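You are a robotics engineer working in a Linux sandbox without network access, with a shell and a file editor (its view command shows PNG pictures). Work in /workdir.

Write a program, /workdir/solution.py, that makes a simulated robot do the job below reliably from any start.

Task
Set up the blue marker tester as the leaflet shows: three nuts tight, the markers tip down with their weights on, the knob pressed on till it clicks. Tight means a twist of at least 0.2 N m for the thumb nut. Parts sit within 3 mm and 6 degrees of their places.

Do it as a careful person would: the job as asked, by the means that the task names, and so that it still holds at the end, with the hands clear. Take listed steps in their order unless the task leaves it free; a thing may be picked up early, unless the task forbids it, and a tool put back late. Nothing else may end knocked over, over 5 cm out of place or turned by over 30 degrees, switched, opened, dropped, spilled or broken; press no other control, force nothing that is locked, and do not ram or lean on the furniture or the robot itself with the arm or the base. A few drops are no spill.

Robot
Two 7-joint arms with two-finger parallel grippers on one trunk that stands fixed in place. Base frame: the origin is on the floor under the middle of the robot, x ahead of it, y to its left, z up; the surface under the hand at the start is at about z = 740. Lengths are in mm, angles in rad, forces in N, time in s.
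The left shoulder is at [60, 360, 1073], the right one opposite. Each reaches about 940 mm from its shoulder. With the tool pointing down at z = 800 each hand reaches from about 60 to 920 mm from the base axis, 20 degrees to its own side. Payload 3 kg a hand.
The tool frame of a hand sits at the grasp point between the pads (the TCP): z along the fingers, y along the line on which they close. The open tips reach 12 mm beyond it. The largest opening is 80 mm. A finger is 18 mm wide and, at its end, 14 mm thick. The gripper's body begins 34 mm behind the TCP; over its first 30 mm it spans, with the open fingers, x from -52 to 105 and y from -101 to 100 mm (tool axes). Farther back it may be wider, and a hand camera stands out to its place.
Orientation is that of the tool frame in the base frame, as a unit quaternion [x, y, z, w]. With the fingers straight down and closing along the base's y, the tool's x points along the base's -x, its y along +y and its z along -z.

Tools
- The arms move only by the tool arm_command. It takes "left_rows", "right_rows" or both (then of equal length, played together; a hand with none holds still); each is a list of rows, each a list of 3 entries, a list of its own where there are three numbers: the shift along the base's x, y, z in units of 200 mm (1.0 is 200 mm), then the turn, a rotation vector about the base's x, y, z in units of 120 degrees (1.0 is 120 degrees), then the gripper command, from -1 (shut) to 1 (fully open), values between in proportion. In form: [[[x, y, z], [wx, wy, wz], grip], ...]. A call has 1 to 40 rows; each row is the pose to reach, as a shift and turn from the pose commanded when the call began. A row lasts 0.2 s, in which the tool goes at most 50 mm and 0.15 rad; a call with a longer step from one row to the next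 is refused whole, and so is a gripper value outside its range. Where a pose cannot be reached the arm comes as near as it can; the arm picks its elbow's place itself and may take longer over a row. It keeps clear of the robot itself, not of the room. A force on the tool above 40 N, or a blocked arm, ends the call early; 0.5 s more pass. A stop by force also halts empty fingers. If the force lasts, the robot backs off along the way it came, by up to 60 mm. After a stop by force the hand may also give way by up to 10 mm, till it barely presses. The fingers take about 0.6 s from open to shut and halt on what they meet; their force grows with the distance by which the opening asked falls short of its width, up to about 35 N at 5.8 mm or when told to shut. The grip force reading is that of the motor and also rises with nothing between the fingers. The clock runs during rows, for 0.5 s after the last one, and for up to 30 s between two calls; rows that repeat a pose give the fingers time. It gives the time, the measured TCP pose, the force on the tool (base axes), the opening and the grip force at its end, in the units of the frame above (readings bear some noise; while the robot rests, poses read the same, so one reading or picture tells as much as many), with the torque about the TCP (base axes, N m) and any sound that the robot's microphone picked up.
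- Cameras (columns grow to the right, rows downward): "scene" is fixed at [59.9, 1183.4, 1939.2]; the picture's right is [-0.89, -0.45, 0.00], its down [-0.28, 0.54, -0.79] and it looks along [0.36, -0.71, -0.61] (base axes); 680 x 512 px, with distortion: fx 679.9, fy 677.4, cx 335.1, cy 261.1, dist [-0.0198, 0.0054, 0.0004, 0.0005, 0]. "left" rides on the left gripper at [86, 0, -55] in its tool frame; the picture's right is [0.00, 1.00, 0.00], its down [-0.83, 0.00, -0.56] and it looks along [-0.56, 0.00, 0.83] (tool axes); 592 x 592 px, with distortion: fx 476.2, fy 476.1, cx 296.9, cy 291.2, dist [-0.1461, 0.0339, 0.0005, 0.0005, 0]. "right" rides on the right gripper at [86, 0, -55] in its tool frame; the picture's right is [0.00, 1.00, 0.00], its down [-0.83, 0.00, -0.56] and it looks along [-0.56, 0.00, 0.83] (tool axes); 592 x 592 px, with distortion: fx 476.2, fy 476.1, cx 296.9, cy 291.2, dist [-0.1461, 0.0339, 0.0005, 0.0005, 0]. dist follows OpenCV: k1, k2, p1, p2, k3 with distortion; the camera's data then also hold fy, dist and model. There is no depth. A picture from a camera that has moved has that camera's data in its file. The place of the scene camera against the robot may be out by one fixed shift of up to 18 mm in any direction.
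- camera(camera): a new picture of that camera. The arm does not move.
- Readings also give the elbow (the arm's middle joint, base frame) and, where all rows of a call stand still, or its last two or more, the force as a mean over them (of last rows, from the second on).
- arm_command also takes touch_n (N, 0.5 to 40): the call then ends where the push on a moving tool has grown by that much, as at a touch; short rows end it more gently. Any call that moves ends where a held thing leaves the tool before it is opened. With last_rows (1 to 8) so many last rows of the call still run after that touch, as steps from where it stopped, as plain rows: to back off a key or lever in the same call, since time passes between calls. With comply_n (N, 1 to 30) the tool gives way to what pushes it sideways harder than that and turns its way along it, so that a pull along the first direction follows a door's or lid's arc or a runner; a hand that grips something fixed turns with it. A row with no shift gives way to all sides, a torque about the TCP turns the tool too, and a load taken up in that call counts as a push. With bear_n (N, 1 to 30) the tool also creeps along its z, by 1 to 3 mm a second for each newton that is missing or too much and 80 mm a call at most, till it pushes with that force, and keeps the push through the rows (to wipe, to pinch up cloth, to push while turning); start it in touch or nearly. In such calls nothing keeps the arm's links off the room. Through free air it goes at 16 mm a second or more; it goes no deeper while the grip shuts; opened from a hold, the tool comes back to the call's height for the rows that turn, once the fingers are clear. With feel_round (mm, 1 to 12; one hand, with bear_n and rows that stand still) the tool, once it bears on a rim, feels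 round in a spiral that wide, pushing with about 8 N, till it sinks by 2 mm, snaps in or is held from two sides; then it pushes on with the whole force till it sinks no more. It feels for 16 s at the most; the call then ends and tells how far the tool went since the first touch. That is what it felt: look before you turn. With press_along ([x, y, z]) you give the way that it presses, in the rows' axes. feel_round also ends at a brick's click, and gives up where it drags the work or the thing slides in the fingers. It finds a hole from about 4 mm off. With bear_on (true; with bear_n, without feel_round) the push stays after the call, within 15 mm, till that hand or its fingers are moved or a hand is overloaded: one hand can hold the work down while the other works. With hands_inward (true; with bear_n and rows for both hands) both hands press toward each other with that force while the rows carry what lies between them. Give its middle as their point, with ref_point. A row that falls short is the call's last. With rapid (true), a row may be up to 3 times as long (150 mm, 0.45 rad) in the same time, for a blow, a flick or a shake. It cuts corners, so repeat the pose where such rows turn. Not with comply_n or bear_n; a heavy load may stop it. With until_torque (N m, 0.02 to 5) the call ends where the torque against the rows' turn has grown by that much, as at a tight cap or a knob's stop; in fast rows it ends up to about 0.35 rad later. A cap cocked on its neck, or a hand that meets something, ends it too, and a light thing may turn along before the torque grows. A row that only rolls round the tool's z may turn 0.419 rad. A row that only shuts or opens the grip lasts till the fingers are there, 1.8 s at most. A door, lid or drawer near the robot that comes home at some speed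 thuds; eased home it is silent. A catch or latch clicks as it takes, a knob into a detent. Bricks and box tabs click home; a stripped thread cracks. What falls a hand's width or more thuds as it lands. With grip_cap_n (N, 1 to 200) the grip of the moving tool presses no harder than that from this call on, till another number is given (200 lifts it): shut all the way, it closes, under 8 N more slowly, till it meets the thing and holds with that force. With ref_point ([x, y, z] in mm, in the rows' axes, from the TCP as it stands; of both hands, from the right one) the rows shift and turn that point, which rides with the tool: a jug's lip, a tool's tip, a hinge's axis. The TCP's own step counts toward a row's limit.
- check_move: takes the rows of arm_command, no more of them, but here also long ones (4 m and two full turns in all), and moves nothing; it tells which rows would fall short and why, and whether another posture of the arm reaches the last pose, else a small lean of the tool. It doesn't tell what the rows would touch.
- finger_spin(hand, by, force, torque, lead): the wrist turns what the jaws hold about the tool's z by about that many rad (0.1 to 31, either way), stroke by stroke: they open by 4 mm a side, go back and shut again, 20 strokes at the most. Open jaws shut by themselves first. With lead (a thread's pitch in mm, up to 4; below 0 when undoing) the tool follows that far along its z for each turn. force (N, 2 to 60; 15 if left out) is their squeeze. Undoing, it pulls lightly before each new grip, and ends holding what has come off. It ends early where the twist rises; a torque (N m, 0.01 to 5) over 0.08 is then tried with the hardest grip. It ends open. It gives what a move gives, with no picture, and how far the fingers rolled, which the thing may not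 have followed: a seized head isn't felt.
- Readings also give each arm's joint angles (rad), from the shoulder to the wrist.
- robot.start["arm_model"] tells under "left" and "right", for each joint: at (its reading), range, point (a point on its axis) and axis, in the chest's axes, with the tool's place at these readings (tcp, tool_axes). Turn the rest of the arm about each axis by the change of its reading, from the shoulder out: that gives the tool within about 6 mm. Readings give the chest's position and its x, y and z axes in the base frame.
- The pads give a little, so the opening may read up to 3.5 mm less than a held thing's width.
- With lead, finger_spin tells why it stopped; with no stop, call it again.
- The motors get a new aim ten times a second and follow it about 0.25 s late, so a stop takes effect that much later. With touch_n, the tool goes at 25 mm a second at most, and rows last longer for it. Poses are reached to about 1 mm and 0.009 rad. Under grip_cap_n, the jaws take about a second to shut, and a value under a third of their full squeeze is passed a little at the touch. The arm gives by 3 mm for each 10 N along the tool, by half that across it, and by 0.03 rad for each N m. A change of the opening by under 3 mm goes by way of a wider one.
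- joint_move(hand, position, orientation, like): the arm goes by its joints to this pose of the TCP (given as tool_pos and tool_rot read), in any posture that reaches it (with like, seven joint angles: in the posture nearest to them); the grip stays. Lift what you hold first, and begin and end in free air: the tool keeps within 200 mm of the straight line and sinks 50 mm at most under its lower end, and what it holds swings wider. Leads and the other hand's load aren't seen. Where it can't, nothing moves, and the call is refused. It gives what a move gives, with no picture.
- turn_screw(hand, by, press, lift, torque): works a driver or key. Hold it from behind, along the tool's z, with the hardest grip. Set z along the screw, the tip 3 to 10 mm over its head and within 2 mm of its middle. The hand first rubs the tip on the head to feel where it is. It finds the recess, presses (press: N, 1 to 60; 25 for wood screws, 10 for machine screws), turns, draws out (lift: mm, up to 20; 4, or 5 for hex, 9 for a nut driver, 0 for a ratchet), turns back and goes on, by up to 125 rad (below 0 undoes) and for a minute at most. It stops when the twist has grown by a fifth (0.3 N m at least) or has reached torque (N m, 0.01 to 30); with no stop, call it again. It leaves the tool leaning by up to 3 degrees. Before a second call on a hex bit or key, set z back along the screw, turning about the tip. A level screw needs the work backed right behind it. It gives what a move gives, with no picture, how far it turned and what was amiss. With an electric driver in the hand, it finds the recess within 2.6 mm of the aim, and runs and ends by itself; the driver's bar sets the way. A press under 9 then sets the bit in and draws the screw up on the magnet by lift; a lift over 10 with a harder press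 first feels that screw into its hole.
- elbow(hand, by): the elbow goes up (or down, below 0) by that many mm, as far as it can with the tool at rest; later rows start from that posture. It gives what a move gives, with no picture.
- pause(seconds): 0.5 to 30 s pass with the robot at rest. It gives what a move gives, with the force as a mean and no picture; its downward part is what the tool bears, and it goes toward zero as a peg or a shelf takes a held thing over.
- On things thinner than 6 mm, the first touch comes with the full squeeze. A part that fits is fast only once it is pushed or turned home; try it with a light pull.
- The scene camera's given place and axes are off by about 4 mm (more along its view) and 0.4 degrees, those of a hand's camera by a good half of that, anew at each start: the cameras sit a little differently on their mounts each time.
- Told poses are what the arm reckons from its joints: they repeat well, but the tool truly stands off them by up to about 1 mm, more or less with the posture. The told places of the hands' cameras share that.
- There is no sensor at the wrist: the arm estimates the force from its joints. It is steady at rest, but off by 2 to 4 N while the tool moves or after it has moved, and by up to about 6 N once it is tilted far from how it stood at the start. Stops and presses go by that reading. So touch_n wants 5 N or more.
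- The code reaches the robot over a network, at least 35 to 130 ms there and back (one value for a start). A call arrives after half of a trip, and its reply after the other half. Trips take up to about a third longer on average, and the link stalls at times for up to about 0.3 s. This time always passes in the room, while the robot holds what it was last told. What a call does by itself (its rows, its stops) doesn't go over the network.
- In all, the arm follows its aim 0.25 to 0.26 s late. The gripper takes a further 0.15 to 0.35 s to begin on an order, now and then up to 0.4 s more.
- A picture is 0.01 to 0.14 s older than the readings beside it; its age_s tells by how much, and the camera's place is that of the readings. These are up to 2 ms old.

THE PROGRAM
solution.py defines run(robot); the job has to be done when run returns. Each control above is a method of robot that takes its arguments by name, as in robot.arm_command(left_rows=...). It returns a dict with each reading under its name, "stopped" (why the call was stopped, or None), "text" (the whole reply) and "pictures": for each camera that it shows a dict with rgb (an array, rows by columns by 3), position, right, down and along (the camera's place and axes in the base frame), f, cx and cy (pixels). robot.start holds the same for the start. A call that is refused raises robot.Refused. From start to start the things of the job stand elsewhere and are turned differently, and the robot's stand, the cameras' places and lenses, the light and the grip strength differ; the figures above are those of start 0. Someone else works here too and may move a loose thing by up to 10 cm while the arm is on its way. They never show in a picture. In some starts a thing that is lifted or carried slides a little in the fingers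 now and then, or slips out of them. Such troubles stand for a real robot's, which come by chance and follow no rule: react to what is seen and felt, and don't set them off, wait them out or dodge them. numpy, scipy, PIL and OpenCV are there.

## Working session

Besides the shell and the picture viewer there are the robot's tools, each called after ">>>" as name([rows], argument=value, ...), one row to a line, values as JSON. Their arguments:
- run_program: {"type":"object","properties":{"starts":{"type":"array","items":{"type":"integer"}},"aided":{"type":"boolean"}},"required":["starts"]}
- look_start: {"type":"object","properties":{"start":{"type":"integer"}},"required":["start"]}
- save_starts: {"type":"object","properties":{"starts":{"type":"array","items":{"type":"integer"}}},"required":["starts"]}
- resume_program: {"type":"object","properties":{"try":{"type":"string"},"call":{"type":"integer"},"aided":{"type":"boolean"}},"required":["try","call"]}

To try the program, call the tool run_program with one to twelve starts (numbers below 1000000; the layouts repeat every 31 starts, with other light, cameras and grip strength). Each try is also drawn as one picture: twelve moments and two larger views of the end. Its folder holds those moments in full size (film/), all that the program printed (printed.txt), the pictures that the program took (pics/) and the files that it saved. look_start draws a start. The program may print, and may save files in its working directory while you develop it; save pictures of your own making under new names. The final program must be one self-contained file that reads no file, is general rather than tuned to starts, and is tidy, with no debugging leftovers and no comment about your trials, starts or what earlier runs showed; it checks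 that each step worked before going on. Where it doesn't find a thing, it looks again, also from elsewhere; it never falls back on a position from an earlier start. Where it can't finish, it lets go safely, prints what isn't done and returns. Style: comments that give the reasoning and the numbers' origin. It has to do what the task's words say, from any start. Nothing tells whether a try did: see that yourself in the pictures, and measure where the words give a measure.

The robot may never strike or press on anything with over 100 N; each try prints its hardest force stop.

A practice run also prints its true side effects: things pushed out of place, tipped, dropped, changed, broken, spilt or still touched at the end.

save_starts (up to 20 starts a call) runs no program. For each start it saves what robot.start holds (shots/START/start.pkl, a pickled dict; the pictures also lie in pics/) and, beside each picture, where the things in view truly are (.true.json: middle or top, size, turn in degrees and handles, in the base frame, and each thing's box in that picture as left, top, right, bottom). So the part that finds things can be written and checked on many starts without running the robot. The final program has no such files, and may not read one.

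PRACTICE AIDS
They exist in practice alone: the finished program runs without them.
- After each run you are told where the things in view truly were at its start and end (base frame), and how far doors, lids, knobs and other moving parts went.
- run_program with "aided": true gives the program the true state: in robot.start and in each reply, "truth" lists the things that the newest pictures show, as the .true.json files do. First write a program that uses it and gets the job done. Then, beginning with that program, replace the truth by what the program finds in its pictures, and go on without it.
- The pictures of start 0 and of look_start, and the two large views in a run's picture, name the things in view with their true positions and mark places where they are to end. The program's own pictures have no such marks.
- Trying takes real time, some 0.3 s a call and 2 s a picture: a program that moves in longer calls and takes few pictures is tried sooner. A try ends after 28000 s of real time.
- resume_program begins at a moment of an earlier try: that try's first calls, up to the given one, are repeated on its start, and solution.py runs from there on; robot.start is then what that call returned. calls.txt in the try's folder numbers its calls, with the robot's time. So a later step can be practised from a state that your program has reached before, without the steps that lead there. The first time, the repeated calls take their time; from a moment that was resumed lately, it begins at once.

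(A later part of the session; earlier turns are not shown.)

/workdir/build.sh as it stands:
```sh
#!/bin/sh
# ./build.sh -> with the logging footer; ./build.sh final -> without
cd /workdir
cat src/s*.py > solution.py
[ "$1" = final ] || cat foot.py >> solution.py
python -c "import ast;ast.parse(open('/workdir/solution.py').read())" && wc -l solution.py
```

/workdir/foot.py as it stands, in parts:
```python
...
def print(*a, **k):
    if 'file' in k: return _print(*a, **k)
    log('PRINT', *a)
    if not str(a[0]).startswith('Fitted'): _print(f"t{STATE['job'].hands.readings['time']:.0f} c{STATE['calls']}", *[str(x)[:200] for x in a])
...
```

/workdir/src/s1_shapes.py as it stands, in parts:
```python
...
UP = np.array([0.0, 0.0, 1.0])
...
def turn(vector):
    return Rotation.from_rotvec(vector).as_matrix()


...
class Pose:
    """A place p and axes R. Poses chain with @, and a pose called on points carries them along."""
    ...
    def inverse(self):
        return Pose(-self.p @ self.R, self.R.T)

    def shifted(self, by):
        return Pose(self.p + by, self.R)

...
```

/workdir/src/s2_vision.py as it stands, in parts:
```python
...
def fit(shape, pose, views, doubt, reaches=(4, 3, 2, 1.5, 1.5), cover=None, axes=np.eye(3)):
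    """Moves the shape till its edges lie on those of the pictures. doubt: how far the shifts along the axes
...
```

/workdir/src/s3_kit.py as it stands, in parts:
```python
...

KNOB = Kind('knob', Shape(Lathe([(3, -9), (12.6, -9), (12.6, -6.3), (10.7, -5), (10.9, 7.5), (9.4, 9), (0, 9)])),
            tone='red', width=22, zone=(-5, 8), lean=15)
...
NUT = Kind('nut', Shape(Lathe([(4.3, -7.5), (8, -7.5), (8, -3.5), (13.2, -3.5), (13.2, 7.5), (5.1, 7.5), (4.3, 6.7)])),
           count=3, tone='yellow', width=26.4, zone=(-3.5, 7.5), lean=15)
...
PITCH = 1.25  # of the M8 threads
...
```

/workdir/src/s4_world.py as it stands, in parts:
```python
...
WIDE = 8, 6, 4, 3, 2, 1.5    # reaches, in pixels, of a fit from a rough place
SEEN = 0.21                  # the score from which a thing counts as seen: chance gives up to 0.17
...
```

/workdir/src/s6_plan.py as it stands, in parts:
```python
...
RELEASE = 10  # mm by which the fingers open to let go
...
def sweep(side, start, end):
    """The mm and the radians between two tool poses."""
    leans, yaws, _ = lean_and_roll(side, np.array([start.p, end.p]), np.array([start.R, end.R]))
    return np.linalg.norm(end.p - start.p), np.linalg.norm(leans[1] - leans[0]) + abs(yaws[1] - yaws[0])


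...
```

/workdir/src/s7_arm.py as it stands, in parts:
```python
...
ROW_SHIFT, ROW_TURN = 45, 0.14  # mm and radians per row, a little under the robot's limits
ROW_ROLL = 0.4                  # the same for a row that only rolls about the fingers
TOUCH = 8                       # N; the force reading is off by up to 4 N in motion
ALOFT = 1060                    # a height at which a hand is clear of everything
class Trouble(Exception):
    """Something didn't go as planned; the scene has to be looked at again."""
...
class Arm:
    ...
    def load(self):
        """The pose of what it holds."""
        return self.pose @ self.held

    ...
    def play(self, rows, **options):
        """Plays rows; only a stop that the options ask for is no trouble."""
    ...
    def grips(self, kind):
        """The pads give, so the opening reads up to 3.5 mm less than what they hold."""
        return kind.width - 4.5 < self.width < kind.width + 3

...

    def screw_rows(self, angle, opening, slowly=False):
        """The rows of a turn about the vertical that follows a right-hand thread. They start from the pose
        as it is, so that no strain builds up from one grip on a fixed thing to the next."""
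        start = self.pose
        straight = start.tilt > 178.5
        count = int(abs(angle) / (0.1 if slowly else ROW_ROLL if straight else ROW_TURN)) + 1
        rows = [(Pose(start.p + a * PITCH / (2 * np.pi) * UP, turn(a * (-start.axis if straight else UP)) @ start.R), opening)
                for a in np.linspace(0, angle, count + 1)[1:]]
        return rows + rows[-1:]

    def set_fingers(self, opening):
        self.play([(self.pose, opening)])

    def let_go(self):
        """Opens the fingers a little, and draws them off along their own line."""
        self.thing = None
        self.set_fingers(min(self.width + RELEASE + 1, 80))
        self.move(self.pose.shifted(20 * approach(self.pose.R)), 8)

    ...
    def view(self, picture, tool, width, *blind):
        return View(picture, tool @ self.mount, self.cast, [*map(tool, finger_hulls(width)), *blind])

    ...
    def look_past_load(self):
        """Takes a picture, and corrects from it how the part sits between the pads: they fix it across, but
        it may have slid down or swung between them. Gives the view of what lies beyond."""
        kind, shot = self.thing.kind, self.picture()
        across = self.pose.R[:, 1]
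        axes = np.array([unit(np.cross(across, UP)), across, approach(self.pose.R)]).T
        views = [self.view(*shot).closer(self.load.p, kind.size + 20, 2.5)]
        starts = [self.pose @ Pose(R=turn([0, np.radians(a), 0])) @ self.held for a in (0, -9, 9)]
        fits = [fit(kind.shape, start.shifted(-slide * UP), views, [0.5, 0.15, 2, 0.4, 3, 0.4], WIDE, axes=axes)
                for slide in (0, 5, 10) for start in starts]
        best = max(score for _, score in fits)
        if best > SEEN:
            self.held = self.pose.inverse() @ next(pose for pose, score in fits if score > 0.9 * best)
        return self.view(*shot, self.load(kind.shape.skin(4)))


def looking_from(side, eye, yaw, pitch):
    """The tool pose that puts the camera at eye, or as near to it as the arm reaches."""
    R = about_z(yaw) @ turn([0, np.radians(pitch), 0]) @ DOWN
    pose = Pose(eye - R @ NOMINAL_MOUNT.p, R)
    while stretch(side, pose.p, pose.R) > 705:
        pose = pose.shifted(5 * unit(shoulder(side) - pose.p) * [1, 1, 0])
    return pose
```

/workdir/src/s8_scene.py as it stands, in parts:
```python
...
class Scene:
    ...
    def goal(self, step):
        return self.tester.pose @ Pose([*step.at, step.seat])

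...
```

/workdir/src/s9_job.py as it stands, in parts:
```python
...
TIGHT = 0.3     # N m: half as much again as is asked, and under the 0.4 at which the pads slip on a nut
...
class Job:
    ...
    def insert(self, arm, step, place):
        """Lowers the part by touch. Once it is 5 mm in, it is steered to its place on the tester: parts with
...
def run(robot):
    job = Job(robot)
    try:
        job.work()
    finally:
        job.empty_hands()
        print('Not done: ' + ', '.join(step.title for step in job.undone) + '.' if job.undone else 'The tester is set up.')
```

```bash
cd /workdir; cat src/s9_job.py; cat /tmp/h.py; cat /tmp/maps.py
```

```text
# ---------------------------------------------------------------- the job

# The survey: where the left and the right camera go, from the tester's middle, and the hands' yaw and
# pitch. From 400 mm over the mat each place is seen twice or more; the last two stops look straight
# down into the gap behind the tester.
SURVEY = (((-270, 400), (-270, 20), 0, 18), ((-270, 200), (-270, -200), 0, 18),
          ((-90, 170), (-70, -220), 0, 15), ((-70, 400), (-90, 20), 0, 15),
          ((110, 380), (110, 20), 180, 34), ((110, 170), (110, -190), 180, 34))
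SURVEY_SHIFTS = (0, 0), (-25, -50), (20, 50), (-40, 20), (10, -90)  # so that no survey repeats the last
HOVER = 18      # mm over a mouth from which the camera sees past the held part
TIGHT = 0.3     # N m: half as much again as is asked, and under the 0.4 at which the pads slip on a nut
MOST_FAILURES = 6  # of one step


class Job:
    def __init__(self, robot):
        self.hands, self.scene, self.steps = Hands(robot), Scene(), leaflet()
        self.surveys = 0

    @property
    def undone(self):
        return [step for step in self.steps if not step.thing]

    def work(self):
        """Whatever goes wrong, the answer is the same: empty the hands, look at everything again, go on."""
        while self.undone and self.undone[0].failures < MOST_FAILURES:
            try:
                self.survey()
                for thing in self.scene.urgent(self.undone):
                    self.get_out(thing)
                for step in self.undone:
                    self.perform(step)
                self.inspect()
            except Trouble as trouble:
                print(f'Looking again: {trouble}.')
                for step in self.undone[:1]:
                    step.failures += 1
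                self.empty_hands()

    def empty_hands(self):
        """Puts back what is held where it came from, and lifts both hands clear."""
        for arm in self.hands.arms.values():
            with contextlib.suppress(Trouble):
                if arm.thing:
                    thing, room = arm.thing, self.scene.room(arm.thing)
                    arm.land(room, arm.carrying(arm.source), beyond=2)
                    thing.pose, thing.lodged = arm.load, False
            with contextlib.suppress(Trouble):
                if arm.pose.p[2] < ALOFT - 60:
                    arm.let_go()
            with contextlib.suppress(Trouble):
                arm.park(self.scene.room())

    # ---- looking

    def rough_centre(self):
        """The tester is the one large blue thing in the first pictures."""
        if self.scene.tester:
            return self.scene.tester.pose.p[:2]
        views = [View(picture, Pose(picture['position'], np.array([picture[axis] for axis in ('right', 'down', 'along')]).T),
                      colour_cast([picture])) for picture in self.hands.robot.start['pictures'].values()]
        return footprint_matches(TESTER, *blue_maps(views), range(-45, 45, 5))[0].p[:2]

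    def survey(self):
        centre = self.rough_centre() + SURVEY_SHIFTS[self.surveys % len(SURVEY_SHIFTS)]
        self.surveys += 1
        shots = {arm: [] for arm in self.hands.arms.values()}
        for *places, yaw, pitch in SURVEY:
            paths = {arm: arm.leg(arm.pose, looking_from(arm.side, np.r_[centre + at, TABLE + 400], yaw, pitch), opening=80)
                     for arm, at in zip(shots, places)}
            stop = self.hands.drive({arm: rows + rows[-1:] * 2 for arm, rows in paths.items()})
            if stop:
                raise Trouble(f'an arm met something: {stop}')
            for arm in shots:
                shots[arm].append(arm.picture())
        for arm in shots:
            if not arm.mount:
                pictures = [picture for picture, _, _ in shots[arm]]
                arm.mount, arm.cast = true_mount(pictures[:3], arm.width)[0], colour_cast(pictures)
        self.scene.take_stock([arm.view(*shot) for arm in shots for shot in shots[arm]])

    def examine(self, arm, thing, tool, opening):
        """Looks at a thing from close by, and gives its pose or None. If it isn't as expected, or
        leans on something, a second picture from another side decides."""
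        scene, views = self.scene, []
        room, relief = scene.room(), scene.relief(thing)
        top = thing.pose.p + max(thing.skin(4)[:, 2].max() - thing.pose.p[2] - 20, 0) * UP
        while len(views) < 2:
            arm.travel(room, vantage(room, relief, arm.side, tool, opening, top, views), opening)
            views.append(arm.look())
            seen = scene.find_again(thing, views)
            if seen and agree(thing.kind, seen, thing.pose, 4) and not leans(seen):
                break
        return seen

    def lose(self, thing):
        self.scene.things.remove(thing)
        self.scene.ghosts.append(thing)
        return Trouble(f'the {thing.kind.name} is not where it was')

    def inspect(self):
        """A last look at the parts that nothing holds down."""

    # ---- moving parts

    def take(self, thing, plan):
        """Grips a thing and gives the arm; gives None if it lies otherwise than the plan has it."""
        scene, kind = self.scene, thing.kind
        arm = self.hands.use(plan.side, scene.room())
        seen = self.examine(arm, thing, plan.pick, plan.opening)
        if not seen:
            # A part that a new survey has found again at a doubtful place is tried by touch.
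            if not haunted(scene.ghosts, kind, thing.pose):
                raise self.lose(thing)
            seen = thing.pose
        moved, same = change(kind, thing.pose, seen), agree(kind, seen, thing.pose, 6)
        thing.pose, pick, room = seen, moved @ plan.pick, scene.room(thing)
        if not same or room.sinking(arm.side, pick.p[None], pick.R[None], kind.width, plan.opening)[0, 0] > 0.5:
            return None
        barred, thing.barred = thing.barred, (*thing.barred, (plan.side, plan.grasp.pitch))
        arm.travel(scene.room(), pick.shifted(18 * approach(pick.R) + 10 * UP), plan.opening)
        if arm.land(room, pick) > 3:
            raise Trouble(f'the fingers met something at the {kind.name}')
        arm.set_fingers(0)
        if not arm.grips(kind):
            raise self.lose(thing)
        # The pads centre the part between them and square it up.
        arm.thing, arm.source, thing.barred = thing, moved @ plan.source, barred
        arm.held = Pose(arm.pose.inverse()(seen.p) * [1, 0, 1], plan.grasp.tool.R.T)
        arm.move(arm.pose.shifted(18 * approach(pick.R)), 8)
        return arm

    def set_aside(self, thing, plan):
        arm = self.take(thing, plan)
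        if not arm:
            return
        if arm.land(self.scene.room(thing), arm.carrying(plan.target), beyond=3) > 12:
            raise Trouble(f'the place meant for the {thing.kind.name} is taken')
        pose, release = arm.load, arm.pose
        axis = unit(pose.axis * [1, 1, 0]) if pose.tilt > 45 else UP
        height = TABLE + (underside(thing.kind, axis) if thing.kind.turned else -thing.kind.bottom)
        thing.pose = Pose(pose.p, swing(pose.axis, axis) @ pose.R).at_height(height)
        thing.lodged, thing.barred, thing.moves = False, (), thing.moves + 1
        arm.let_go()
        seen = self.examine(arm, thing, release, arm.opening)
        if not seen:
            raise self.lose(thing)
        thing.pose = seen

    def make_way(self, thing):
        """Sets aside the thing, or the next one that is in its way."""
        found = self.scene.next_aside(thing)
        if not found:
            thing.barred = ()
            raise Trouble(f'no way to get at the {thing.kind.name}')
        self.set_aside(*found)

    def get_out(self, thing):
        moves = thing.moves
        for _ in range(10):
            if thing.moves == moves:
                self.make_way(thing)

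    def fetch(self, step):
        """Gets the step's part into a hand, in a grasp with which it can be fitted."""
        for _ in range(14):
            thing, plan = self.scene.choose(step)
            if not thing:
                raise Trouble(f'no {step.kind.name} is to be seen')
            if not plan:
                self.make_way(thing)
            elif arm := self.take(thing, plan):
                return arm, plan
        raise Trouble(f'no grasp suits the {step.kind.name}')

    # ---- fitting parts

    def perform(self, step):
        goal = self.scene.goal(step)
        thing = next((thing for thing in self.parts_for_goal(step)), None)
        if not thing:
            arm, plan = self.fetch(step)
            thing = arm.thing
            self.insert(arm, step, arm.carrying(plan.target))
            self.check(arm, step, thing, step.left_over)
        if step.kind is NUT:
            self.check(self.tighten(step, thing), step, thing, 0)
        thing.pose, thing.fitted, step.thing = goal, True, thing
        print(f'Fitted {step.title}.')

    def parts_for_goal(self, step):
        """After trouble, the part may be at its place already."""
        for thing in self.scene.parts_for(step):
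            off = thing.pose.p - self.scene.goal(step).p
            if np.hypot(*off[:2]) < 3 and -3 < off[2] < step.left_over + 2.5 and (self.hands.clicked or step.kind is not KNOB):
                yield thing

    def aim(self, arm, step, room):
        """From the hover, gives the tool poses that have the part upright at the mouth and at the goal."""
        for _ in range(3):
            goal, mouth = self.scene.sight(step, arm.look_past_load(), arm.thing)
            upright = change(step.kind, arm.load, goal) @ arm.load
            entry = arm.carrying(Pose(mouth - step.kind.bottom * UP, upright.R))
            length, angle = sweep(arm.side, arm.pose, entry.shifted(HOVER * UP))
            if length < 5 and angle < 0.05:
                break
            arm.travel(room, entry.shifted(HOVER * UP))
        return entry, arm.carrying(upright).shifted(step.left_over * UP)

    def insert(self, arm, step, place):
        """Lowers the part by touch. Once it is 5 mm in, it is steered to its place on the tester: parts with
        play would else add their errors up. If it stops short, the hand feels round for the way in."""
        thing, room = arm.thing, self.scene.room(arm.thing)
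        arm.travel(room, place.shifted((step.depth - step.left_over + HOVER) * UP))
        for attempt in range(3):
            entry, home = self.aim(arm, step, room)
            thing.pose, thing.lodged = self.scene.goal(step).shifted(step.left_over * UP), True
            arm.move(entry.shifted(4 * UP), 8)
            inside = entry.shifted(-min(5, step.depth - step.left_over) * UP)
            arm.feel(entry.shifted(4 * UP), inside, home, home.shifted(-4 * UP), force=TOUCH + 6 * (step.kind is KNOB))
            if self.short(arm, step, home) and attempt:
                arm.play([(arm.pose, 0)] * 2, bear_n=12 + 10 * (step.kind is KNOB), feel_round=4, press_along=[0, 0, -1])
                arm.feel(arm.pose, arm.pose.at_height(home.p[2] - 4))
            if not self.short(arm, step, home):
                return arm.let_go()
            arm.move(entry.shifted(HOVER * UP), 8)
        raise Trouble(f"{step.title} doesn't go home")

    def short(self, arm, step, home):
        if step.kind is KNOB:
            return not self.hands.clicked
        return arm.pose.p[2] - home.p[2] > (1.8 if step.kind is NUT else 3)

    def check(self, arm, step, thing, height):
        """Looks whether the part, now let go, sits where it should."""
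        goal = thing.pose = self.scene.goal(step).shifted(height * UP)
        seen = self.examine(arm, thing, arm.pose.shifted(-20 * UP), arm.opening)
        if not seen:
            raise self.lose(thing)
        if not agree(step.kind, seen, goal, 4, 6):
            thing.pose = seen
            raise Trouble(f"{step.title} doesn't sit right")

    def tighten(self, step, nut):
        """Turns a nut down stroke by stroke, within the angle in which the hand has room. It is tight
        when a slow stroke meets the torque at once."""
        side, start, degrees = plan_strokes(self.scene.room(nut), self.scene.goal(step))
        if not degrees:
            raise Trouble(f'no room to turn {step.title}')
        arm, wide = self.hands.use(side, self.scene.room()), NUT.width + RELEASE
        seen = self.examine(arm, nut, start, wide)
        if not seen:
            raise self.lose(nut)
        start = start.shifted((seen.p - self.scene.goal(step).p) * [1, 1, 0])
        arm.travel(self.scene.room(), start.shifted(28 * UP), wide)
        if arm.land(self.scene.room(nut), start) > 3:
            raise Trouble(f'the fingers met something at {step.title}')
        stroke, turned, stopped = np.radians(degrees), 0.0, False
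        # Twice the turns that the thread has, in case the pads slip.
        while turned < 2 * 2 * np.pi * step.left_over / PITCH:
            arm.set_fingers(0)
            if not arm.grips(NUT):
                raise Trouble(f'{step.title} is not on its thread')
            careful, before = stopped, arm.pose
            stopped = arm.play(arm.screw_rows(-stroke, 0, careful), until_torque=TIGHT)
            angle = lean_and_roll(side, before.p, before.R)[1] - lean_and_roll(side, arm.pose.p, arm.pose.R)[1]
            turned += max(angle, 0.2)
            if careful and stopped and angle < 0.5:
                arm.let_go()
                return arm
            arm.play([(arm.pose, wide)] + arm.screw_rows(angle, wide))
        raise Trouble(f"{step.title} doesn't get tight")


def run(robot):
    job = Job(robot)
    try:
        job.work()
    finally:
        job.empty_hands()
        print('Not done: ' + ', '.join(step.title for step in job.undone) + '.' if job.undone else 'The tester is set up.')
import sys; sys.path.insert(0,'/workdir')
from dev import *
W=pickle.load(open('/workdir/worlds.pkl','rb'))
def world(n):
    sc=Scene(); sc.things=[Thing(globals()[k.upper()],Pose(p,R),c) for k,p,R,c in W[n][0]]; sc.ground=W[n][1]; sc.tester=sc.things[0]; sc.tester.fitted=True
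    if n==18:
        t=[t for t in sc.things if t.kind is WEIGHT and t.pose.tilt>80][0]; t.pose=Pose([539,-134,754])
    if n==0: sc.things.append(Thing(MARKER,Pose([819,166,820]),'red'))
    return sc
def one(n):
    sc=world(n); s=[f'{n}:']; t0=time.time(); steps=leaflet()
    def way(t):
        f=sc.next_aside(t)
        if not f: s.append(f'[X {t.kind.name} {t.pose.p.round()} T{t.pose.tilt:.0f}]'); return False
        o,p=f; pose=p.target
        axis=unit(pose.axis*[1,1,0]) if pose.tilt>45 else UP
        o.pose=Pose(pose.p,swing(pose.axis,axis)@pose.R).at_height(TABLE+(underside(o.kind,axis) if o.kind.turned else -o.kind.bottom)); o.moves+=1
        s.append(f'R{o.kind.name}:{p.side[0]}{p.grasp.pitch}/{p.price:.0f}'); return True
    for t in sc.urgent(steps):
        m=t.moves
        for _ in range(10):
            if t.moves==m and not way(t): break
    s.append(f'|{time.time()-t0:.0f}s|')
    for st in steps:
        for _ in range(14):
            t,p=sc.choose(st)
            if p or not way(t): break
        if p and p.price>9: s.append(f'{st.kind.name}:{p.side[0]}{p.grasp.pitch}/{p.price:.0f}')
        if not p: s.append(f'FAIL {st.title}')
        t.pose=sc.goal(st)
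        if st.kind is NUT:
            side,start,deg=plan_strokes(sc.room(t),t.pose); s.append(f'({side and side[0]}{deg:.0f}/{start and 180-start.tilt:.0f})')
        t.fitted=True
    print(*s,f'{time.time()-t0:.0f}s',flush=True)
if __name__=='__main__':
    for k in MOVABLE: grasps(k)
    from multiprocessing import Pool
    cv2.setNumThreads(1)
    Pool(2).map(one,list(map(int,sys.argv[1:])) or range(31),1)
import sys; sys.path.insert(0,'/workdir')
from dev import *
W=pickle.load(open('/workdir/worlds.pkl','rb'))
def draw(things,ground,label='',x0=420,x1=1020,y0=-520,y1=480,s=0.66):
    h=Relief(ground,things).heights-TABLE
    im=cv2.applyColorMap(np.clip(np.sqrt(h/160)*255,0,255).astype(np.uint8),cv2.COLORMAP_TURBO)[...,::-1].copy(); im[h<0.5]=40
    for side in SIDES:
        d=np.linalg.norm(CELLS-shoulder(side)[:2],axis=-1); im[np.abs(d-798)<1.2]=(160,160,160)
    a,b=cell_of([x0,y0]),cell_of([x1,y1])
    im=cv2.resize(im[a[0]:b[0],a[1]:b[1]][::-1,::-1],None,fx=2*s,fy=2*s,interpolation=cv2.INTER_NEAREST).copy()
    cv2.putText(im,label,(3,16),0,0.6,(255,255,255),2); return im
if __name__=='__main__':
    grid([draw([Thing(globals()[k.upper()],Pose(p,R),c) for k,p,R,c in W[n][0]],W[n][1],str(n)) for n in map(int,sys.argv[1:])],2,'v/a.png')
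```

```bash
cd /workdir; cat dev.py; export OMP_NUM_THREADS=1; ./build.sh; python /tmp/maps.py 4 12 19 21 22 25; ls runs
```

```text
import glob,pickle,time,sys
from dv import *
for _f in sorted(glob.glob('/workdir/src/s*.py')): exec(compile(open(_f).read(),_f,'exec'))
np.set_printoptions(precision=2,suppress=True,linewidth=200)
def told(p): 
    U,_,V=np.linalg.svd(np.array([p['right'],p['down'],p['along']]).T); return Pose(p['position'],U@V)
def toolpose(d): return Pose(d['state'][d['hand']+'_tool_pos'],Rot.from_quat(d['state'][d['hand']+'_tool_rot']).as_matrix())
def overlay(view,items,centre=None,half=100,zoom=3,gamma=0.75,size=None,label=None,cover=None):
    im=view.rgb
    if centre is None: c=np.array([296,296]); half=296
    else: c=np.clip(view.project(centre),-200,800).round().astype(int)
    if size: zoom=size/(2*half)
    M=np.array([[zoom,0,(half-c[0]+.5)*zoom-.5],[0,zoom,(half-c[1]+.5)*zoom-.5]],float); n=int(round(2*half*zoom))
    o=cv2.warpAffine(im,M,(n,n),flags=cv2.INTER_CUBIC); o=(255*(o/max(np.percentile(o,99.5),60)).clip(0,1)**gamma).astype(np.uint8).copy()
    for k,(shape,pose) in enumerate(items):
        _,uv,_=view.outline(shape,pose,cover)
        for q in uv@M[:,:2].T+M[:,2]: cv2.circle(o,(int(q[0]*16),int(q[1]*16)),14,[(255,0,255),(255,255,0),(0,255,255)][k%3],-1,cv2.LINE_AA,4)
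    if label: cv2.putText(o,label,(3,14),0,0.45,(255,255,255))
    return o
def tpose(t):
    return Pose(t['centre'],about_z(t['yaw']))
MOUNTS={k:Pose(*v) for k,v in pickle.load(open('/workdir/mounts0.pkl','rb')).items()}
def views_of(n,D,mounts=None):
    casts={h:colour_cast([d['pic'] for d in D[:12] if d['hand']==h]) for h in ('left','right') if any(d['hand']==h for d in D[:12])}
    out=[]
    for d in D:
        tool=toolpose(d); h=d['hand']
        out.append(View(d['pic'],tool@(mounts[h] if mounts else MOUNTS[n,h]),casts[h],[tool(p) for p in finger_hulls(d['state'][h+'_grip_width'])]))
    return out
def load_run(name):
    S=pickle.load(open(f'/workdir/runs/{name}/shots.pkl','rb'))
    for d in S['shots']:
        d['pic']['rgb']=cv2.imdecode(d['pic']['rgb'],1); d['tool']=Pose(*d['tool'])
    S['ground']=cv2.imdecode(S['ground'],-1).astype(np.float32)+TABLE
    return S
def shot_view(S,i,*blind):
    d=S['shots'][i]; p,R,cast=S['cams'][d['hand']]
    return View(d['pic'],d['tool']@Pose(p,R),cast,[*map(d['tool'],finger_hulls(d['width'])),*blind])
def shot_things(d): return [Thing(globals()[k.upper()],Pose(p,R),c,l,f) for k,p,R,c,l,f in d['things']]
def by_call(S,c): return min(range(len(S['shots'])),key=lambda i:abs(S['shots'][i]['call']-c))
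2008 solution.py
003_start0
004_start0
004_start13
004_start25
004_start4
005_start0
005_start13
005_start25
005_start4
006_start0
007_start14
008_start14
009_start14
010_start14
011_start14
012_start0
012_start1
012_start2
012_start3
012_start4
012_start5
012_start6
012_start7
013_start10
013_start11
013_start12
013_start13
013_start14
013_start15
013_start16
013_start17
013_start18
013_start19
013_start8
013_start9
014_start20
014_start21
014_start22
014_start23
014_start24
014_start25
014_start26
014_start27
014_start28
014_start29
014_start30
015_start14
016_start14
017_start14
018_start14
019_start14
020_start14
021_start2
022_start2
023_start2
024_start105
024_start2
024_start33
024_start40
024_start64
024_start77
```

View /workdir/start0/pics/000_scene.png

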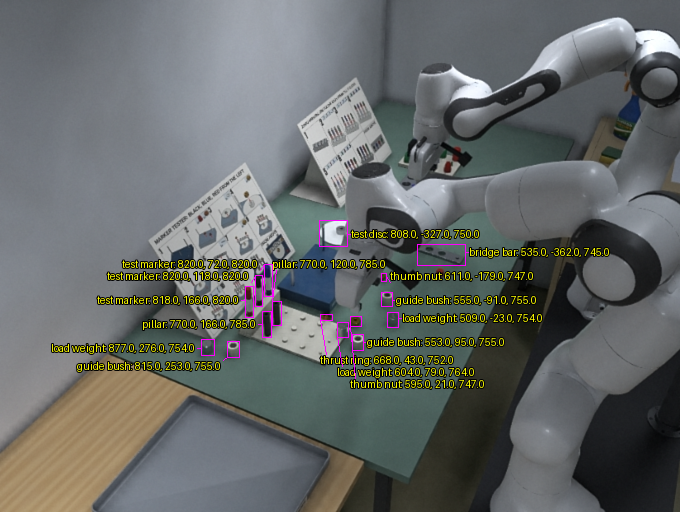

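View /workdir/v/a.png

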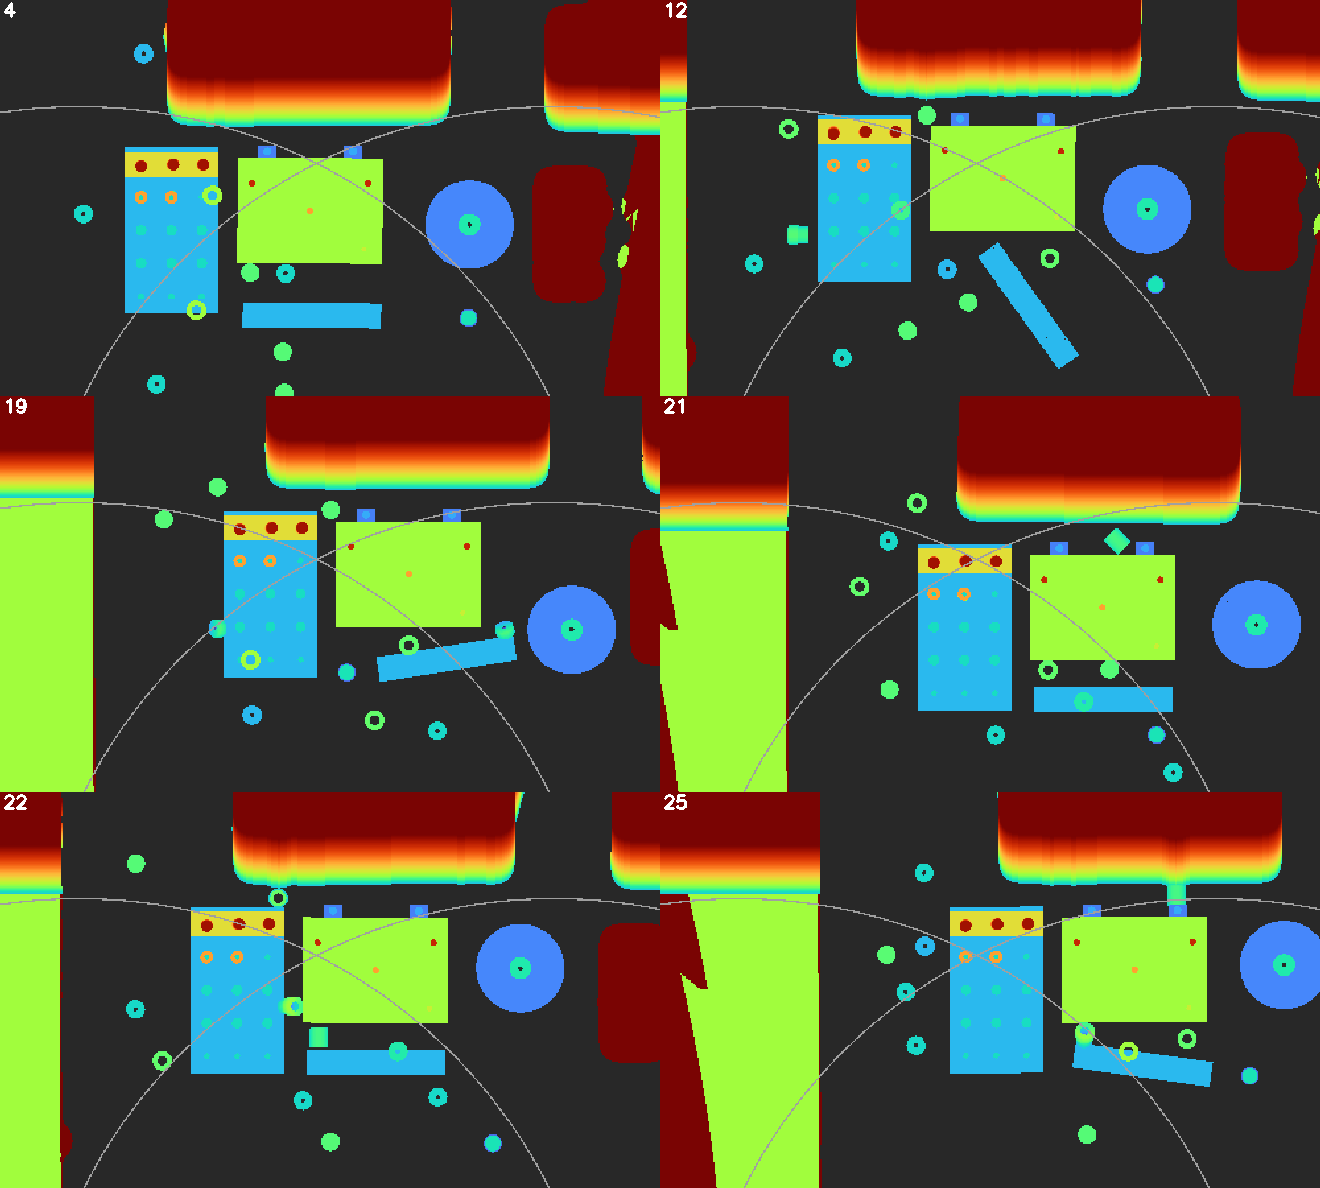

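```bash
cd /workdir; export OMP_NUM_THREADS=1; cat > /tmp/lst.py <<'E'
import sys; sys.path.insert(0,'/workdir')
from dev import *
W=pickle.load(open('/workdir/worlds.pkl','rb'))
for n in map(int,sys.argv[1:]):
    print(n,'; '.join(f"{k} {p.round().astype(int).tolist()}"+(f" T{Pose(p,R).tilt:.0f}" if Pose(p,R).tilt>5 else '')+(f" y{Pose(p,R).yaw:.0f}" if k in('board','bar') else '') for k,p,R,c in W[n][0]).replace(', ',','))
E
python /tmp/lst.py 4 12 19 21 22 25
```

```text
4 tester [700,10,780]; board [671,220,750] y-0; disc [679,-232,750]; bar [541,7,745] y180; pillar [721,266,785]; pillar [721,220,785]; marker [770,172,820]; marker [769,266,820]; marker [770,218,820]; bush [404,129,755]; nut [438,242,747]; nut [696,353,747]; bush [550,182,765]; nut [605,47,747]; knob [538,-230,749]; ring [939,262,745] T180; bush [723,158,765]; weight [425,49,754]; weight [607,100,754]; weight [486,51,754]
12 tester [749,-40,780]; board [719,170,750] y0; disc [703,-259,750]; bar [556,-78,745] y126; pillar [769,216,785]; pillar [770,171,785]; marker [820,123,820]; marker [820,169,820]; marker [820,217,820]; bush [628,-111,755]; ring [612,45,745] T180; nut [477,204,748]; bush [824,285,755]; nut [620,337,748]; knob [589,-271,749]; nut [701,115,757]; weight [519,104,754]; bush [664,270,754] T90; weight [562,13,754]; weight [845,75,754]
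19 tester [750,-140,780]; board [720,70,750] y0; disc [666,-387,750]; bar [622,-197,745] y9; pillar [770,116,785]; pillar [770,70,785]; marker [820,23,820]; marker [818,116,820]; marker [820,69,820]; ring [536,98,745]; bush [642,-140,755]; bush [528,-88,755]; nut [512,-183,748]; knob [601,-46,749]; bush [620,100,765]; nut [667,148,752] T49; nut [664,-286,752] T48; weight [833,231,754]; weight [847,-22,754]; weight [882,150,754]
21 tester [699,-191,780]; board [670,18,750] y0; disc [673,-424,750]; bar [559,-191,745] y-180; pillar [720,65,785]; pillar [720,19,785]; marker [769,-29,820]; marker [768,65,820]; marker [769,18,820]; nut [449,-298,747]; bush [731,177,755]; bush [604,-108,755]; bush [857,90,755]; knob [506,-273,749]; nut [800,134,748]; nut [506,-29,747]; ring [556,-162,755] T180; weight [575,132,754]; weight [606,-201,754]; weight [800,-213,753] T90
22 tester [750,-89,780]; board [720,120,750] y-0; disc [753,-309,750]; bar [610,-89,745] y0; pillar [770,166,785]; pillar [770,120,785]; marker [820,73,820]; marker [818,166,820]; marker [819,119,820]; knob [487,-267,749]; nut [690,274,747]; bush [612,234,755]; nut [558,-184,747]; nut [552,20,747]; bush [859,58,755] T180; ring [627,-123,755] T180; weight [490,-21,754]; bush [695,40,760] T37; weight [911,274,754]; weight [647,-3,753] T90
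25 tester [750,-240,780]; board [720,-30,750] y0; disc [757,-466,750]; bar [606,-252,745] y172; pillar [770,17,785]; pillar [770,-29,785]; marker [818,16,820]; marker [820,-77,820]; marker [819,-31,820]; ring [786,78,745]; nut [636,92,748]; nut [717,107,748]; nut [897,80,748]; bush [646,-319,755]; knob [590,-414,749]; weight [501,-168,754]; bush [650,-164,759] T35; weight [773,137,755]; bush [627,-230,765]; weight [863,-303,753] T90
```

```bash
cd /workdir; grep -E "STEP|take_stock|urgent|plan_strokes|PRINT Look|ASIDE" runs/021_start2/log.txt | cut -c1-150; grep -n -A46 "STEP the blue marker" runs/021_start2/log.txt | cut -c1-230
```

```text
[  18.6 c18] take_stock: 
[  18.6 c18] urgent: [] (4.0s)
[  18.6 c18] STEP the knob
[  90.0 c39] STEP the thrust ring
[  93.8 c43] PRINT Looking again: the ring is not where it was.
[ 117.7 c64] take_stock: 
[ 117.7 c64] urgent: [] (3.5s)
[ 117.7 c64] STEP the thrust ring
[ 160.9 c80] STEP the disc
[ 184.8 c95] STEP the nut on the spindle
[ 205.5 c110] plan_strokes: right [ 700.  -239.7  825.3] T180.0 90.0 (0.1s)
[ 345.8 c196] STEP the left pillar
[ 375.5 c211] STEP the right pillar
[ 404.1 c226] STEP the bar
[ 404.1 c226] ASIDE bush
[ 446.4 c254] STEP the left nut
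[ 466.1 c269] plan_strokes: right [ 742.2 -151.7  875.3] T180.0 225.0 (0.1s)
[ 642.2 c338] STEP the right nut
[ 663.5 c353] plan_strokes: right [ 741.9 -327.7  875.3] T180.0 225.0 (0.0s)
[ 832.5 c416] PRINT Looking again: the right nut doesn't get tight.
[ 858.7 c437] take_stock: 
[ 858.7 c437] urgent: [] (1.7s)
[ 858.7 c437] STEP the right nut
[ 858.7 c437] plan_strokes: right [ 741.9 -327.7  875.3] T180.0 225.0 (0.0s)
[ 978.1 c481] STEP the left bush
[ 999.8 c496] STEP the middle bush
[1022.4 c511] STEP the right bush
[1049.7 c530] STEP the black marker
[1075.8 c545] STEP the blue marker
[1101.2 c560] STEP the red marker
[1128.0 c577] STEP the left weight
[1149.9 c592] STEP the middle weight
[1173.5 c607] STEP the right weight
834:[1075.8 c545] STEP the blue marker
835-[1075.8 c545] TAKE bluemarker [783.4 -78.8 820. ] T1.1 right price 0.0 pitch 0 at [ 0.   0.  36.8] open 30 pick [783.5 -79.5 856.8] lean 1 yaw 104 place [ 742.  -239.7  898.8] lean 0 yaw 52
836-      . 1078.2 c546 r n7  p[784.3, -83.9, 930.3] F[-0.1, 0.3, 0.8] T[-0.16, 0.0, 0.02] w29.9 e1184  
837-[1078.2 c547] picture: #89 (0.0s)
838-[1078.2 c547] refit: marker [783.3 -77.6 820. ] T1.3 score 0.61 (0.0s)
839-[1078.2 c547] examine: marker was [783.4 -78.8 820. ] T1.1 seen [783.3 -77.6 820. ] T1.3 err [0.3 1.4 0. ] trueT1 (0.1s)
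840-      . 1080.5 c548 r n8  p[783.8, -78.4, 885.4] F[0.2, 0.4, 1.1] T[-0.03, 0.11, -0.03] w29.9 e1166  
841-      . 1081.4 c549 r n2  p[782.6, -78.4, 884.2] F[0.8, 0.8, 0.2] T[-0.12, 0.02, -0.17] w29.9 e1170  
842-      . 1083.6 c550 r n8 {'touch_n': 8} p[783.2, -78.5, 856.9] F[0.2, 0.0, 0.0] T[0.0, -0.01, -0.1] w29.9 e1154  
843-      . 1084.7 c551 r n1  p[783.2, -78.6, 856.9] F[0.5, -0.1, -0.1] T[0.02, 0.02, -0.09] w14.8 e1154  
844-      . 1086.1 c552 r n4  p[782.8, -78.3, 875.5] F[-0.4, 1.3, 0.4] T[-0.18, -0.07, -0.02] w14.8 e1161  
845-      . 1090.6 c553 r n20  p[742.2, -240.0, 994.4] F[-0.3, 0.7, 0.2] T[-0.18, -0.14, -0.09] w14.8 e1296  
846-[1090.6 c553]    before: held [-0.1 -0.  36.9] [ 742.2 -240.   957.5] T0.0
847-[1090.6 c554] picture: #90 (0.0s)
848-[1090.6 c554] look_past_load: held [-0.1 -0.  36.3] load [ 742.3 -240.   958.1] T1.5 err [1.3 1.  1.1] trueT0 (0.1s)
849-[1090.6 c554] drift: [0.1 0.2 0. ] yaw 0.05 (0.1s)
850-[1090.6 c554] sight: goal [ 742.1 -239.5  862. ] mouth [ 742.2 -239.6  874. ] (0.1s)
851-      . 1092.0 c555 r n3  p[741.5, -240.6, 980.6] F[0.5, -0.2, 2.8] T[-0.07, 0.03, 0.03] w14.8 e1295  
852-      . 1096.3 c556 r n19 {'touch_n': 8} p[742.3, -239.4, 899.0] F[0.5, 0.5, 0.7] T[-0.13, 0.04, 0.07] w14.8 e1265 stopped in row 19 (right hand): the force on the tool changed by as much as was asked; the commanded pose now  
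853-[1096.3 c556] short: False [0.8 1.  0.7] (0.0s)
854-[1096.3 c556] short: False [0.8 1.  0.7] (0.0s)
855-      . 1097.5 c557 r n1  p[742.3, -239.6, 898.9] F[0.4, 0.4, 0.1] T[-0.16, 0.02, 0.07] w25.8 e1265  
856-      . 1098.9 c558 r n4  p[742.2, -240.0, 918.5] F[-1.5, 0.0, 1.2] T[-0.17, -0.13, -0.06] w25.8 e1273  
857-      . 1101.2 c559 r n8  p[739.0, -244.3, 971.9] F[0.9, 0.4, 0.8] T[-0.05, 0.1, 0.09] w25.8 e1294  
858-[1101.2 c560] picture: #91 (0.0s)
859-[1101.2 c560] refit: marker [ 741.9 -240.   859.5] T0.6 score 0.61 (0.0s)
860-[1101.2 c560] examine: marker was [ 742.  -239.7  862. ] T0.0 seen [ 741.9 -240.   859.5] T0.6 err [-0.1  1.  -2.5] trueT1 (0.1s)
861-[1101.2 c560] PRINT Fitted the blue marker.
862-[1101.2 c560] STEP the red marker
863-[1101.2 c560] TAKE redmarker [782.7  15.  820. ] T1.2 right price 0.3 pitch -6 at [ 0.   0.  37.7] open 30 pick [781.9  14.8 857.7] lean 7 yaw 29 place [ 741.9 -279.7  899.7] lean 6 yaw 52
864-      . 1103.5 c561 r n7  p[771.2, 9.2, 930.1] F[0.3, 1.3, 0.8] T[-0.29, 0.13, -0.02] w29.9 e1186  
865-[1103.5 c562] picture: #92 (0.0s)
866-[1103.5 c562] refit: marker [785.1  15.2 820. ] T1.7 score 0.62 (0.0s)
867-[1103.5 c562] examine: marker was [782.7  15.  820. ] T1.2 seen [785.1  15.2 820. ] T1.7 err [1.1 1.2 0. ] trueT0 (0.1s)
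868-      . 1105.8 c563 r n8  p[784.9, 14.2, 885.6] F[-0.3, 0.0, -0.6] T[-0.01, -0.07, 0.05] w29.9 e1147  
869-      . 1106.7 c564 r n2  p[784.1, 15.0, 885.6] F[0.2, 0.4, 0.6] T[-0.1, -0.05, 0.04] w29.9 e1147  
870-      . 1108.9 c565 r n8 {'touch_n': 8} p[784.1, 13.9, 858.2] F[0.2, 0.8, 1.3] T[-0.18, 0.01, -0.05] w29.9 e1135  
871-      . 1110.0 c566 r n1  p[784.2, 13.8, 858.2] F[-0.2, 0.6, 1.1] T[-0.18, -0.04, -0.02] w14.8 e1136  
872-      . 1111.4 c567 r n4  p[784.0, 13.8, 875.9] F[0.1, 0.3, 1.5] T[-0.18, 0.23, -0.13] w14.8 e1145  
873-      . 1116.1 c568 r n21  p[741.6, -279.9, 996.2] F[-0.8, -0.6, 0.5] T[-0.16, -0.06, -0.02] w14.8 e1310  
874-[1116.1 c568]    before: held [ 3.7  0.  38.1] [ 741.9 -280.   958. ] T0.5
875-[1116.1 c569] picture: #93 (0.0s)
876-[1116.1 c569] look_past_load: held [ 3.6  0.1 37.2] load [ 741.8 -279.9  958.9] T3.6 err [0.8 1.1 0.9] trueT2 (0.1s)
877-[1116.1 c569] drift: [-0.2  0.2  0. ] yaw 0.03 (0.1s)
878-[1116.1 c569] sight: goal [ 741.8 -279.5  862. ] mouth [ 741.6 -279.6  874. ] (0.1s)
879-      . 1117.4 c570 r n2  p[740.8, -281.5, 995.1] F[-0.9, 0.5, 2.0] T[-0.19, -0.07, 0.05] w14.8 e1314  
880-[1117.4 c570]    before: held [ 3.6  0.1 37.2] [ 742.3 -279.6  957.9] T0.0
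```

```bash
cd /workdir; awk '/STEP the left weight/{f=1} f' runs/021_start2/log.txt | grep -v "      \." | cut -c1-200 | grep -E "look_past|sight|refit|examine|drift|short"; cat runs/021_start2/printed.txt | tail -5; ls runs/021_start2
```

```text
[1130.4 c579] examine: weight was [ 544.9 -376.1  754. ] T0.0 seen [ 546.1 -375.6  754. ] T0.0 err [0.1 0.4 0. ] trueT0 (0.2s)
[1141.7 c586] look_past_load: held [-0.4  0.   4.9] load [ 743.  -199.6  960.6] T0.4 err [-0.   1.4 -0.4] trueT0 (0.2s)
[1141.7 c586] drift: [-0.3  0.6 -0.1] yaw -0.01 (0.1s)
[1141.7 c586] sight: goal [ 741.8 -199.2  927.9] mouth [ 741.8 -200.1  927.9] (0.1s)
[1145.1 c588] short: False [ 0.3  0.7 -0.2] (0.0s)
[1145.1 c588] short: False [ 0.3  0.7 -0.2] (0.0s)
[1149.9 c592] refit: weight [ 740.9 -200.4  927.1] T0.6 score 0.66 (0.0s)
[1149.9 c592] examine: weight was [ 742.1 -199.7  928. ] T0.0 seen [ 740.9 -200.4  927.1] T0.6 err [-0.1  0.6 -0.9] trueT1 (0.1s)
[1153.8 c594] examine: weight was [ 426.1 -129.2  754. ] T0.0 seen [ 425.9 -128.5  754. ] T0.0 err [-0.1  0.5  0. ] trueT0 (0.2s)
[1165.3 c601] look_past_load: held [-0.2  0.  -0.2] load [ 742.6 -239.7  960.4] T0.2 err [0.6 1.3 0.4] trueT1 (0.1s)
[1165.3 c601] drift: [0.  0.5 0.1] yaw 0.08 (0.1s)
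[1165.3 c601] sight: goal [ 742.  -239.2  928.1] mouth [ 741.  -242.3  928.1] (0.1s)
[1168.4 c603] short: False [ 1.4  0.6 -0.3] (0.0s)
[1168.4 c603] short: False [ 1.4  0.6 -0.3] (0.0s)
[1173.5 c607] refit: weight [ 744.4 -241.1  927.7] T1.4 score 0.67 (0.0s)
[1173.5 c607] examine: weight was [ 742.  -239.7  928. ] T0.0 seen [ 744.4 -241.1  927.7] T1.4 err [ 0.4  0.9 -0.3] trueT2 (0.1s)
[1177.5 c609] examine: weight was [511.6 -12.  754. ] T0.0 seen [511.4 -11.3 754. ] T0.0 err [-0.6  0.7 -0. ] trueT0 (0.3s)
[1189.7 c616] look_past_load: held [0.5 0.  4.3] load [ 741.1 -279.9  960.4] T0.2 err [0.1 1.1 0.4] trueT0 (0.1s)
[1189.7 c616] drift: [0.  0.6 0.1] yaw -0.02 (0.1s)
[1189.7 c616] sight: goal [ 741.9 -279.2  928.1] mouth [ 742.1 -279.   928.1] (0.1s)
[1192.3 c618] short: True [ 1.  -0.  12.2] (0.0s)
[1192.3 c618] short: True [ 1.  -0.  12.2] (0.0s)
[1193.9 c620] look_past_load: held [0.6 0.  4.3] load [ 741.3 -278.7  960.7] T0.2 err [ 0.3  1.3 -0.3] trueT0 (0.1s)
[1193.9 c620] drift: [0.2 0.6 0.1] yaw -0.03 (0.1s)
[1193.9 c620] sight: goal [ 742.1 -279.2  928.1] mouth [ 743.  -279.6  928.1] (0.1s)
[1197.0 c622] short: False [-0.1  0.5 -0.6] (0.0s)
[1197.0 c622] short: False [-0.1  0.5 -0.6] (0.0s)
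[1202.1 c626] refit: weight [ 740.9 -280.2  926.2] T1.0 score 0.62 (0.0s)
[1202.1 c626] examine: weight was [ 741.9 -279.7  928. ] T0.0 seen [ 740.9 -280.2  926.2] T1.0 err [ 0.9  0.8 -1.8] trueT2 (0.1s)
t94 c43 Looking again: the ring is not where it was.
t832 c416 Looking again: the right nut doesn't get tight.
t1207 c629 The tester is set up.
calls.txt
film
film.png
log.txt
pics
printed.txt
shots.pkl
solution.py
```

```bash
cd /workdir; cp -r src bak/src_2215; python - <<'E'
import re
def sub(path, old, new):
    s=open(path).read(); assert s.count(old)==1,(path,old[:50],s.count(old)); open(path,'w').write(s.replace(old,new))
sub('src/s3_kit.py','[(3, -9), (12.6, -9), (12.6, -6.3), (10.7, -5), (10.9, 7.5), (9.4, 9), (0, 9)]','[(3, -9), (12.4, -9), (12.4, -5.9), (10.3, -5), (10.4, 7.3), (8.9, 9), (0, 9)]')
s=open('src/s7_arm.py').read()
a=s.index('    def screw_rows'); b=s.index('    def set_fingers')
s=s[:a]+'''    def regrip_rows(self, start, angle):
        """The rows that let go of a nut, roll back by the angle and grip it again."""
        wide = NUT.width + RELEASE
        back = roll_rows(start, angle, wide, ROW_ROLL)
        return [(start, wide), *back, (back[-1][0], 0)]

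    def run_down(self, angle, strokes):
        """Turns a nut down the free part of its thread."""
        down = roll_rows(self.pose, -angle, 0, ROW_ROLL)
        self.play((down + down[-1:] + self.regrip_rows(down[-1][0], angle)) * strokes)

    def twist(self, angle, torque):
        """One stroke on a nut, slow enough for the torque to read true. Tells whether it met the torque."""
        start = self.pose
        met = self.play(roll_rows(start, -angle, 0, SLOW_ROLL), until_torque=torque)
        self.play(self.regrip_rows(self.pose, sweep(self.side, start, self.pose)[1]))
        return bool(met)

'''+s[b:]
s=s.replace('''def looking_from(''','''def roll_rows(start, angle, opening, step):
    """The rows of a turn about the vertical. Only a hand that stands straight may roll faster than it turns."""
    axis, step = (-start.axis, step) if start.tilt > 178.5 else (UP, min(step, ROW_TURN))
    return [(Pose(start.p, turn(a * axis) @ start.R), opening) for a in np.linspace(0, angle, int(abs(angle) / step) + 2)[1:]]


def looking_from(''')
s=s.replace('''TOUCH = 8  ''','''SLOW_ROLL = 0.065               # at this pace the torque reads true to 0.05 N m
TOUCH = 8  ''')
a=s.index('        starts = [self.pose @ Pose(R=turn([0, np.radians(a), 0]))'); b=s.index('        return self.view(*shot, self.load(')
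s=s[:a]+'''        fits = [fit(kind.shape, self.load, views, [1, 0.15, 0.8, 0.4, 0.8, 0.4], WIDE, axes=axes)]
        for slide, swung in itertools.product((0, 5, 10), (0, -9, 9)):
            start = self.pose.shifted(-slide * UP) @ Pose(R=turn([0, np.radians(swung), 0])) @ self.held
            pose, score = fit(kind.shape, start, views, [1, 0.15, 2, 0.4, 3, 0.4], WIDE, axes=axes)
            # One view confuses slide and swing a little, so a fit that has moved must be clearly better.
            fits.append((pose, score - 0.06 - 0.005 * slide))
        pose, score = max(fits, key=lambda found: found[1])
        if score > SEEN:
            self.held = self.pose.inverse() @ pose
'''+s[b:]
open('src/s7_arm.py','w').write(s)

s=open('src/s9_job.py').read()
a=s.index('        stroke, turned, stopped = np.radians(degrees)'); b=s.index('def run(robot)')
s=s[:a]+'''        arm.set_fingers(0)
        if not arm.grips(NUT):
            raise Trouble(f'{step.title} is not on its thread')
        # All but the last tenth of a turn of the thread runs free.
        stroke, free = np.radians(degrees), 2 * np.pi * (step.left_over / PITCH - 0.1)
        if seen.p[2] > self.scene.goal(step).p[2] + step.left_over / 2:
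            strokes = int(free / stroke) + 1
            arm.run_down(free / strokes, strokes)
        # The torque that is asked must be met twice, since one reading may be wrong. Two more strokes
        # then add a margin, as far as the pads hold.
        met = 0
        for _ in range(int(free / min(stroke, np.pi / 2)) + 4):
            met += arm.twist(min(stroke, np.pi / 2), TIGHT)
            if met == 2:
                for _ in range(2):
                    arm.twist(min(stroke, 1.1), TIGHT + 0.15)
                arm.let_go()
                return arm
        raise Trouble(f"{step.title} doesn't get tight")


'''+s[b:]
s=s.replace("TIGHT = 0.3     # N m: half as much again as is asked, and under the 0.4 at which the pads slip on a nut","TIGHT = 0.2     # N m, as the task asks")
open('src/s9_job.py','w').write(s)
E
grep -n "def tighten" -A22 src/s9_job.py | head -30
```

```text
246:    def tighten(self, step, nut):
247-        """Turns a nut down stroke by stroke, within the angle in which the hand has room. It is tight
248-        when a slow stroke meets the torque at once."""
249-        side, start, degrees = plan_strokes(self.scene.room(nut), self.scene.goal(step))
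250-        if not degrees:
251-            raise Trouble(f'no room to turn {step.title}')
252-        arm, wide = self.hands.use(side, self.scene.room()), NUT.width + RELEASE
253-        seen = self.examine(arm, nut, start, wide)
254-        if not seen:
255-            raise self.lose(nut)
256-        start = start.shifted((seen.p - self.scene.goal(step).p) * [1, 1, 0])
257-        arm.travel(self.scene.room(), start.shifted(28 * UP), wide)
258-        if arm.land(self.scene.room(nut), start) > 3:
259-            raise Trouble(f'the fingers met something at {step.title}')
260-        arm.set_fingers(0)
261-        if not arm.grips(NUT):
262-            raise Trouble(f'{step.title} is not on its thread')
263-        # All but the last tenth of a turn of the thread runs free.
264-        stroke, free = np.radians(degrees), 2 * np.pi * (step.left_over / PITCH - 0.1)
265-        if seen.p[2] > self.scene.goal(step).p[2] + step.left_over / 2:
266-            strokes = int(free / stroke) + 1
267-            arm.run_down(free / strokes, strokes)
268-        # The torque that is asked must be met twice, since one reading may be wrong. Two more strokes
```

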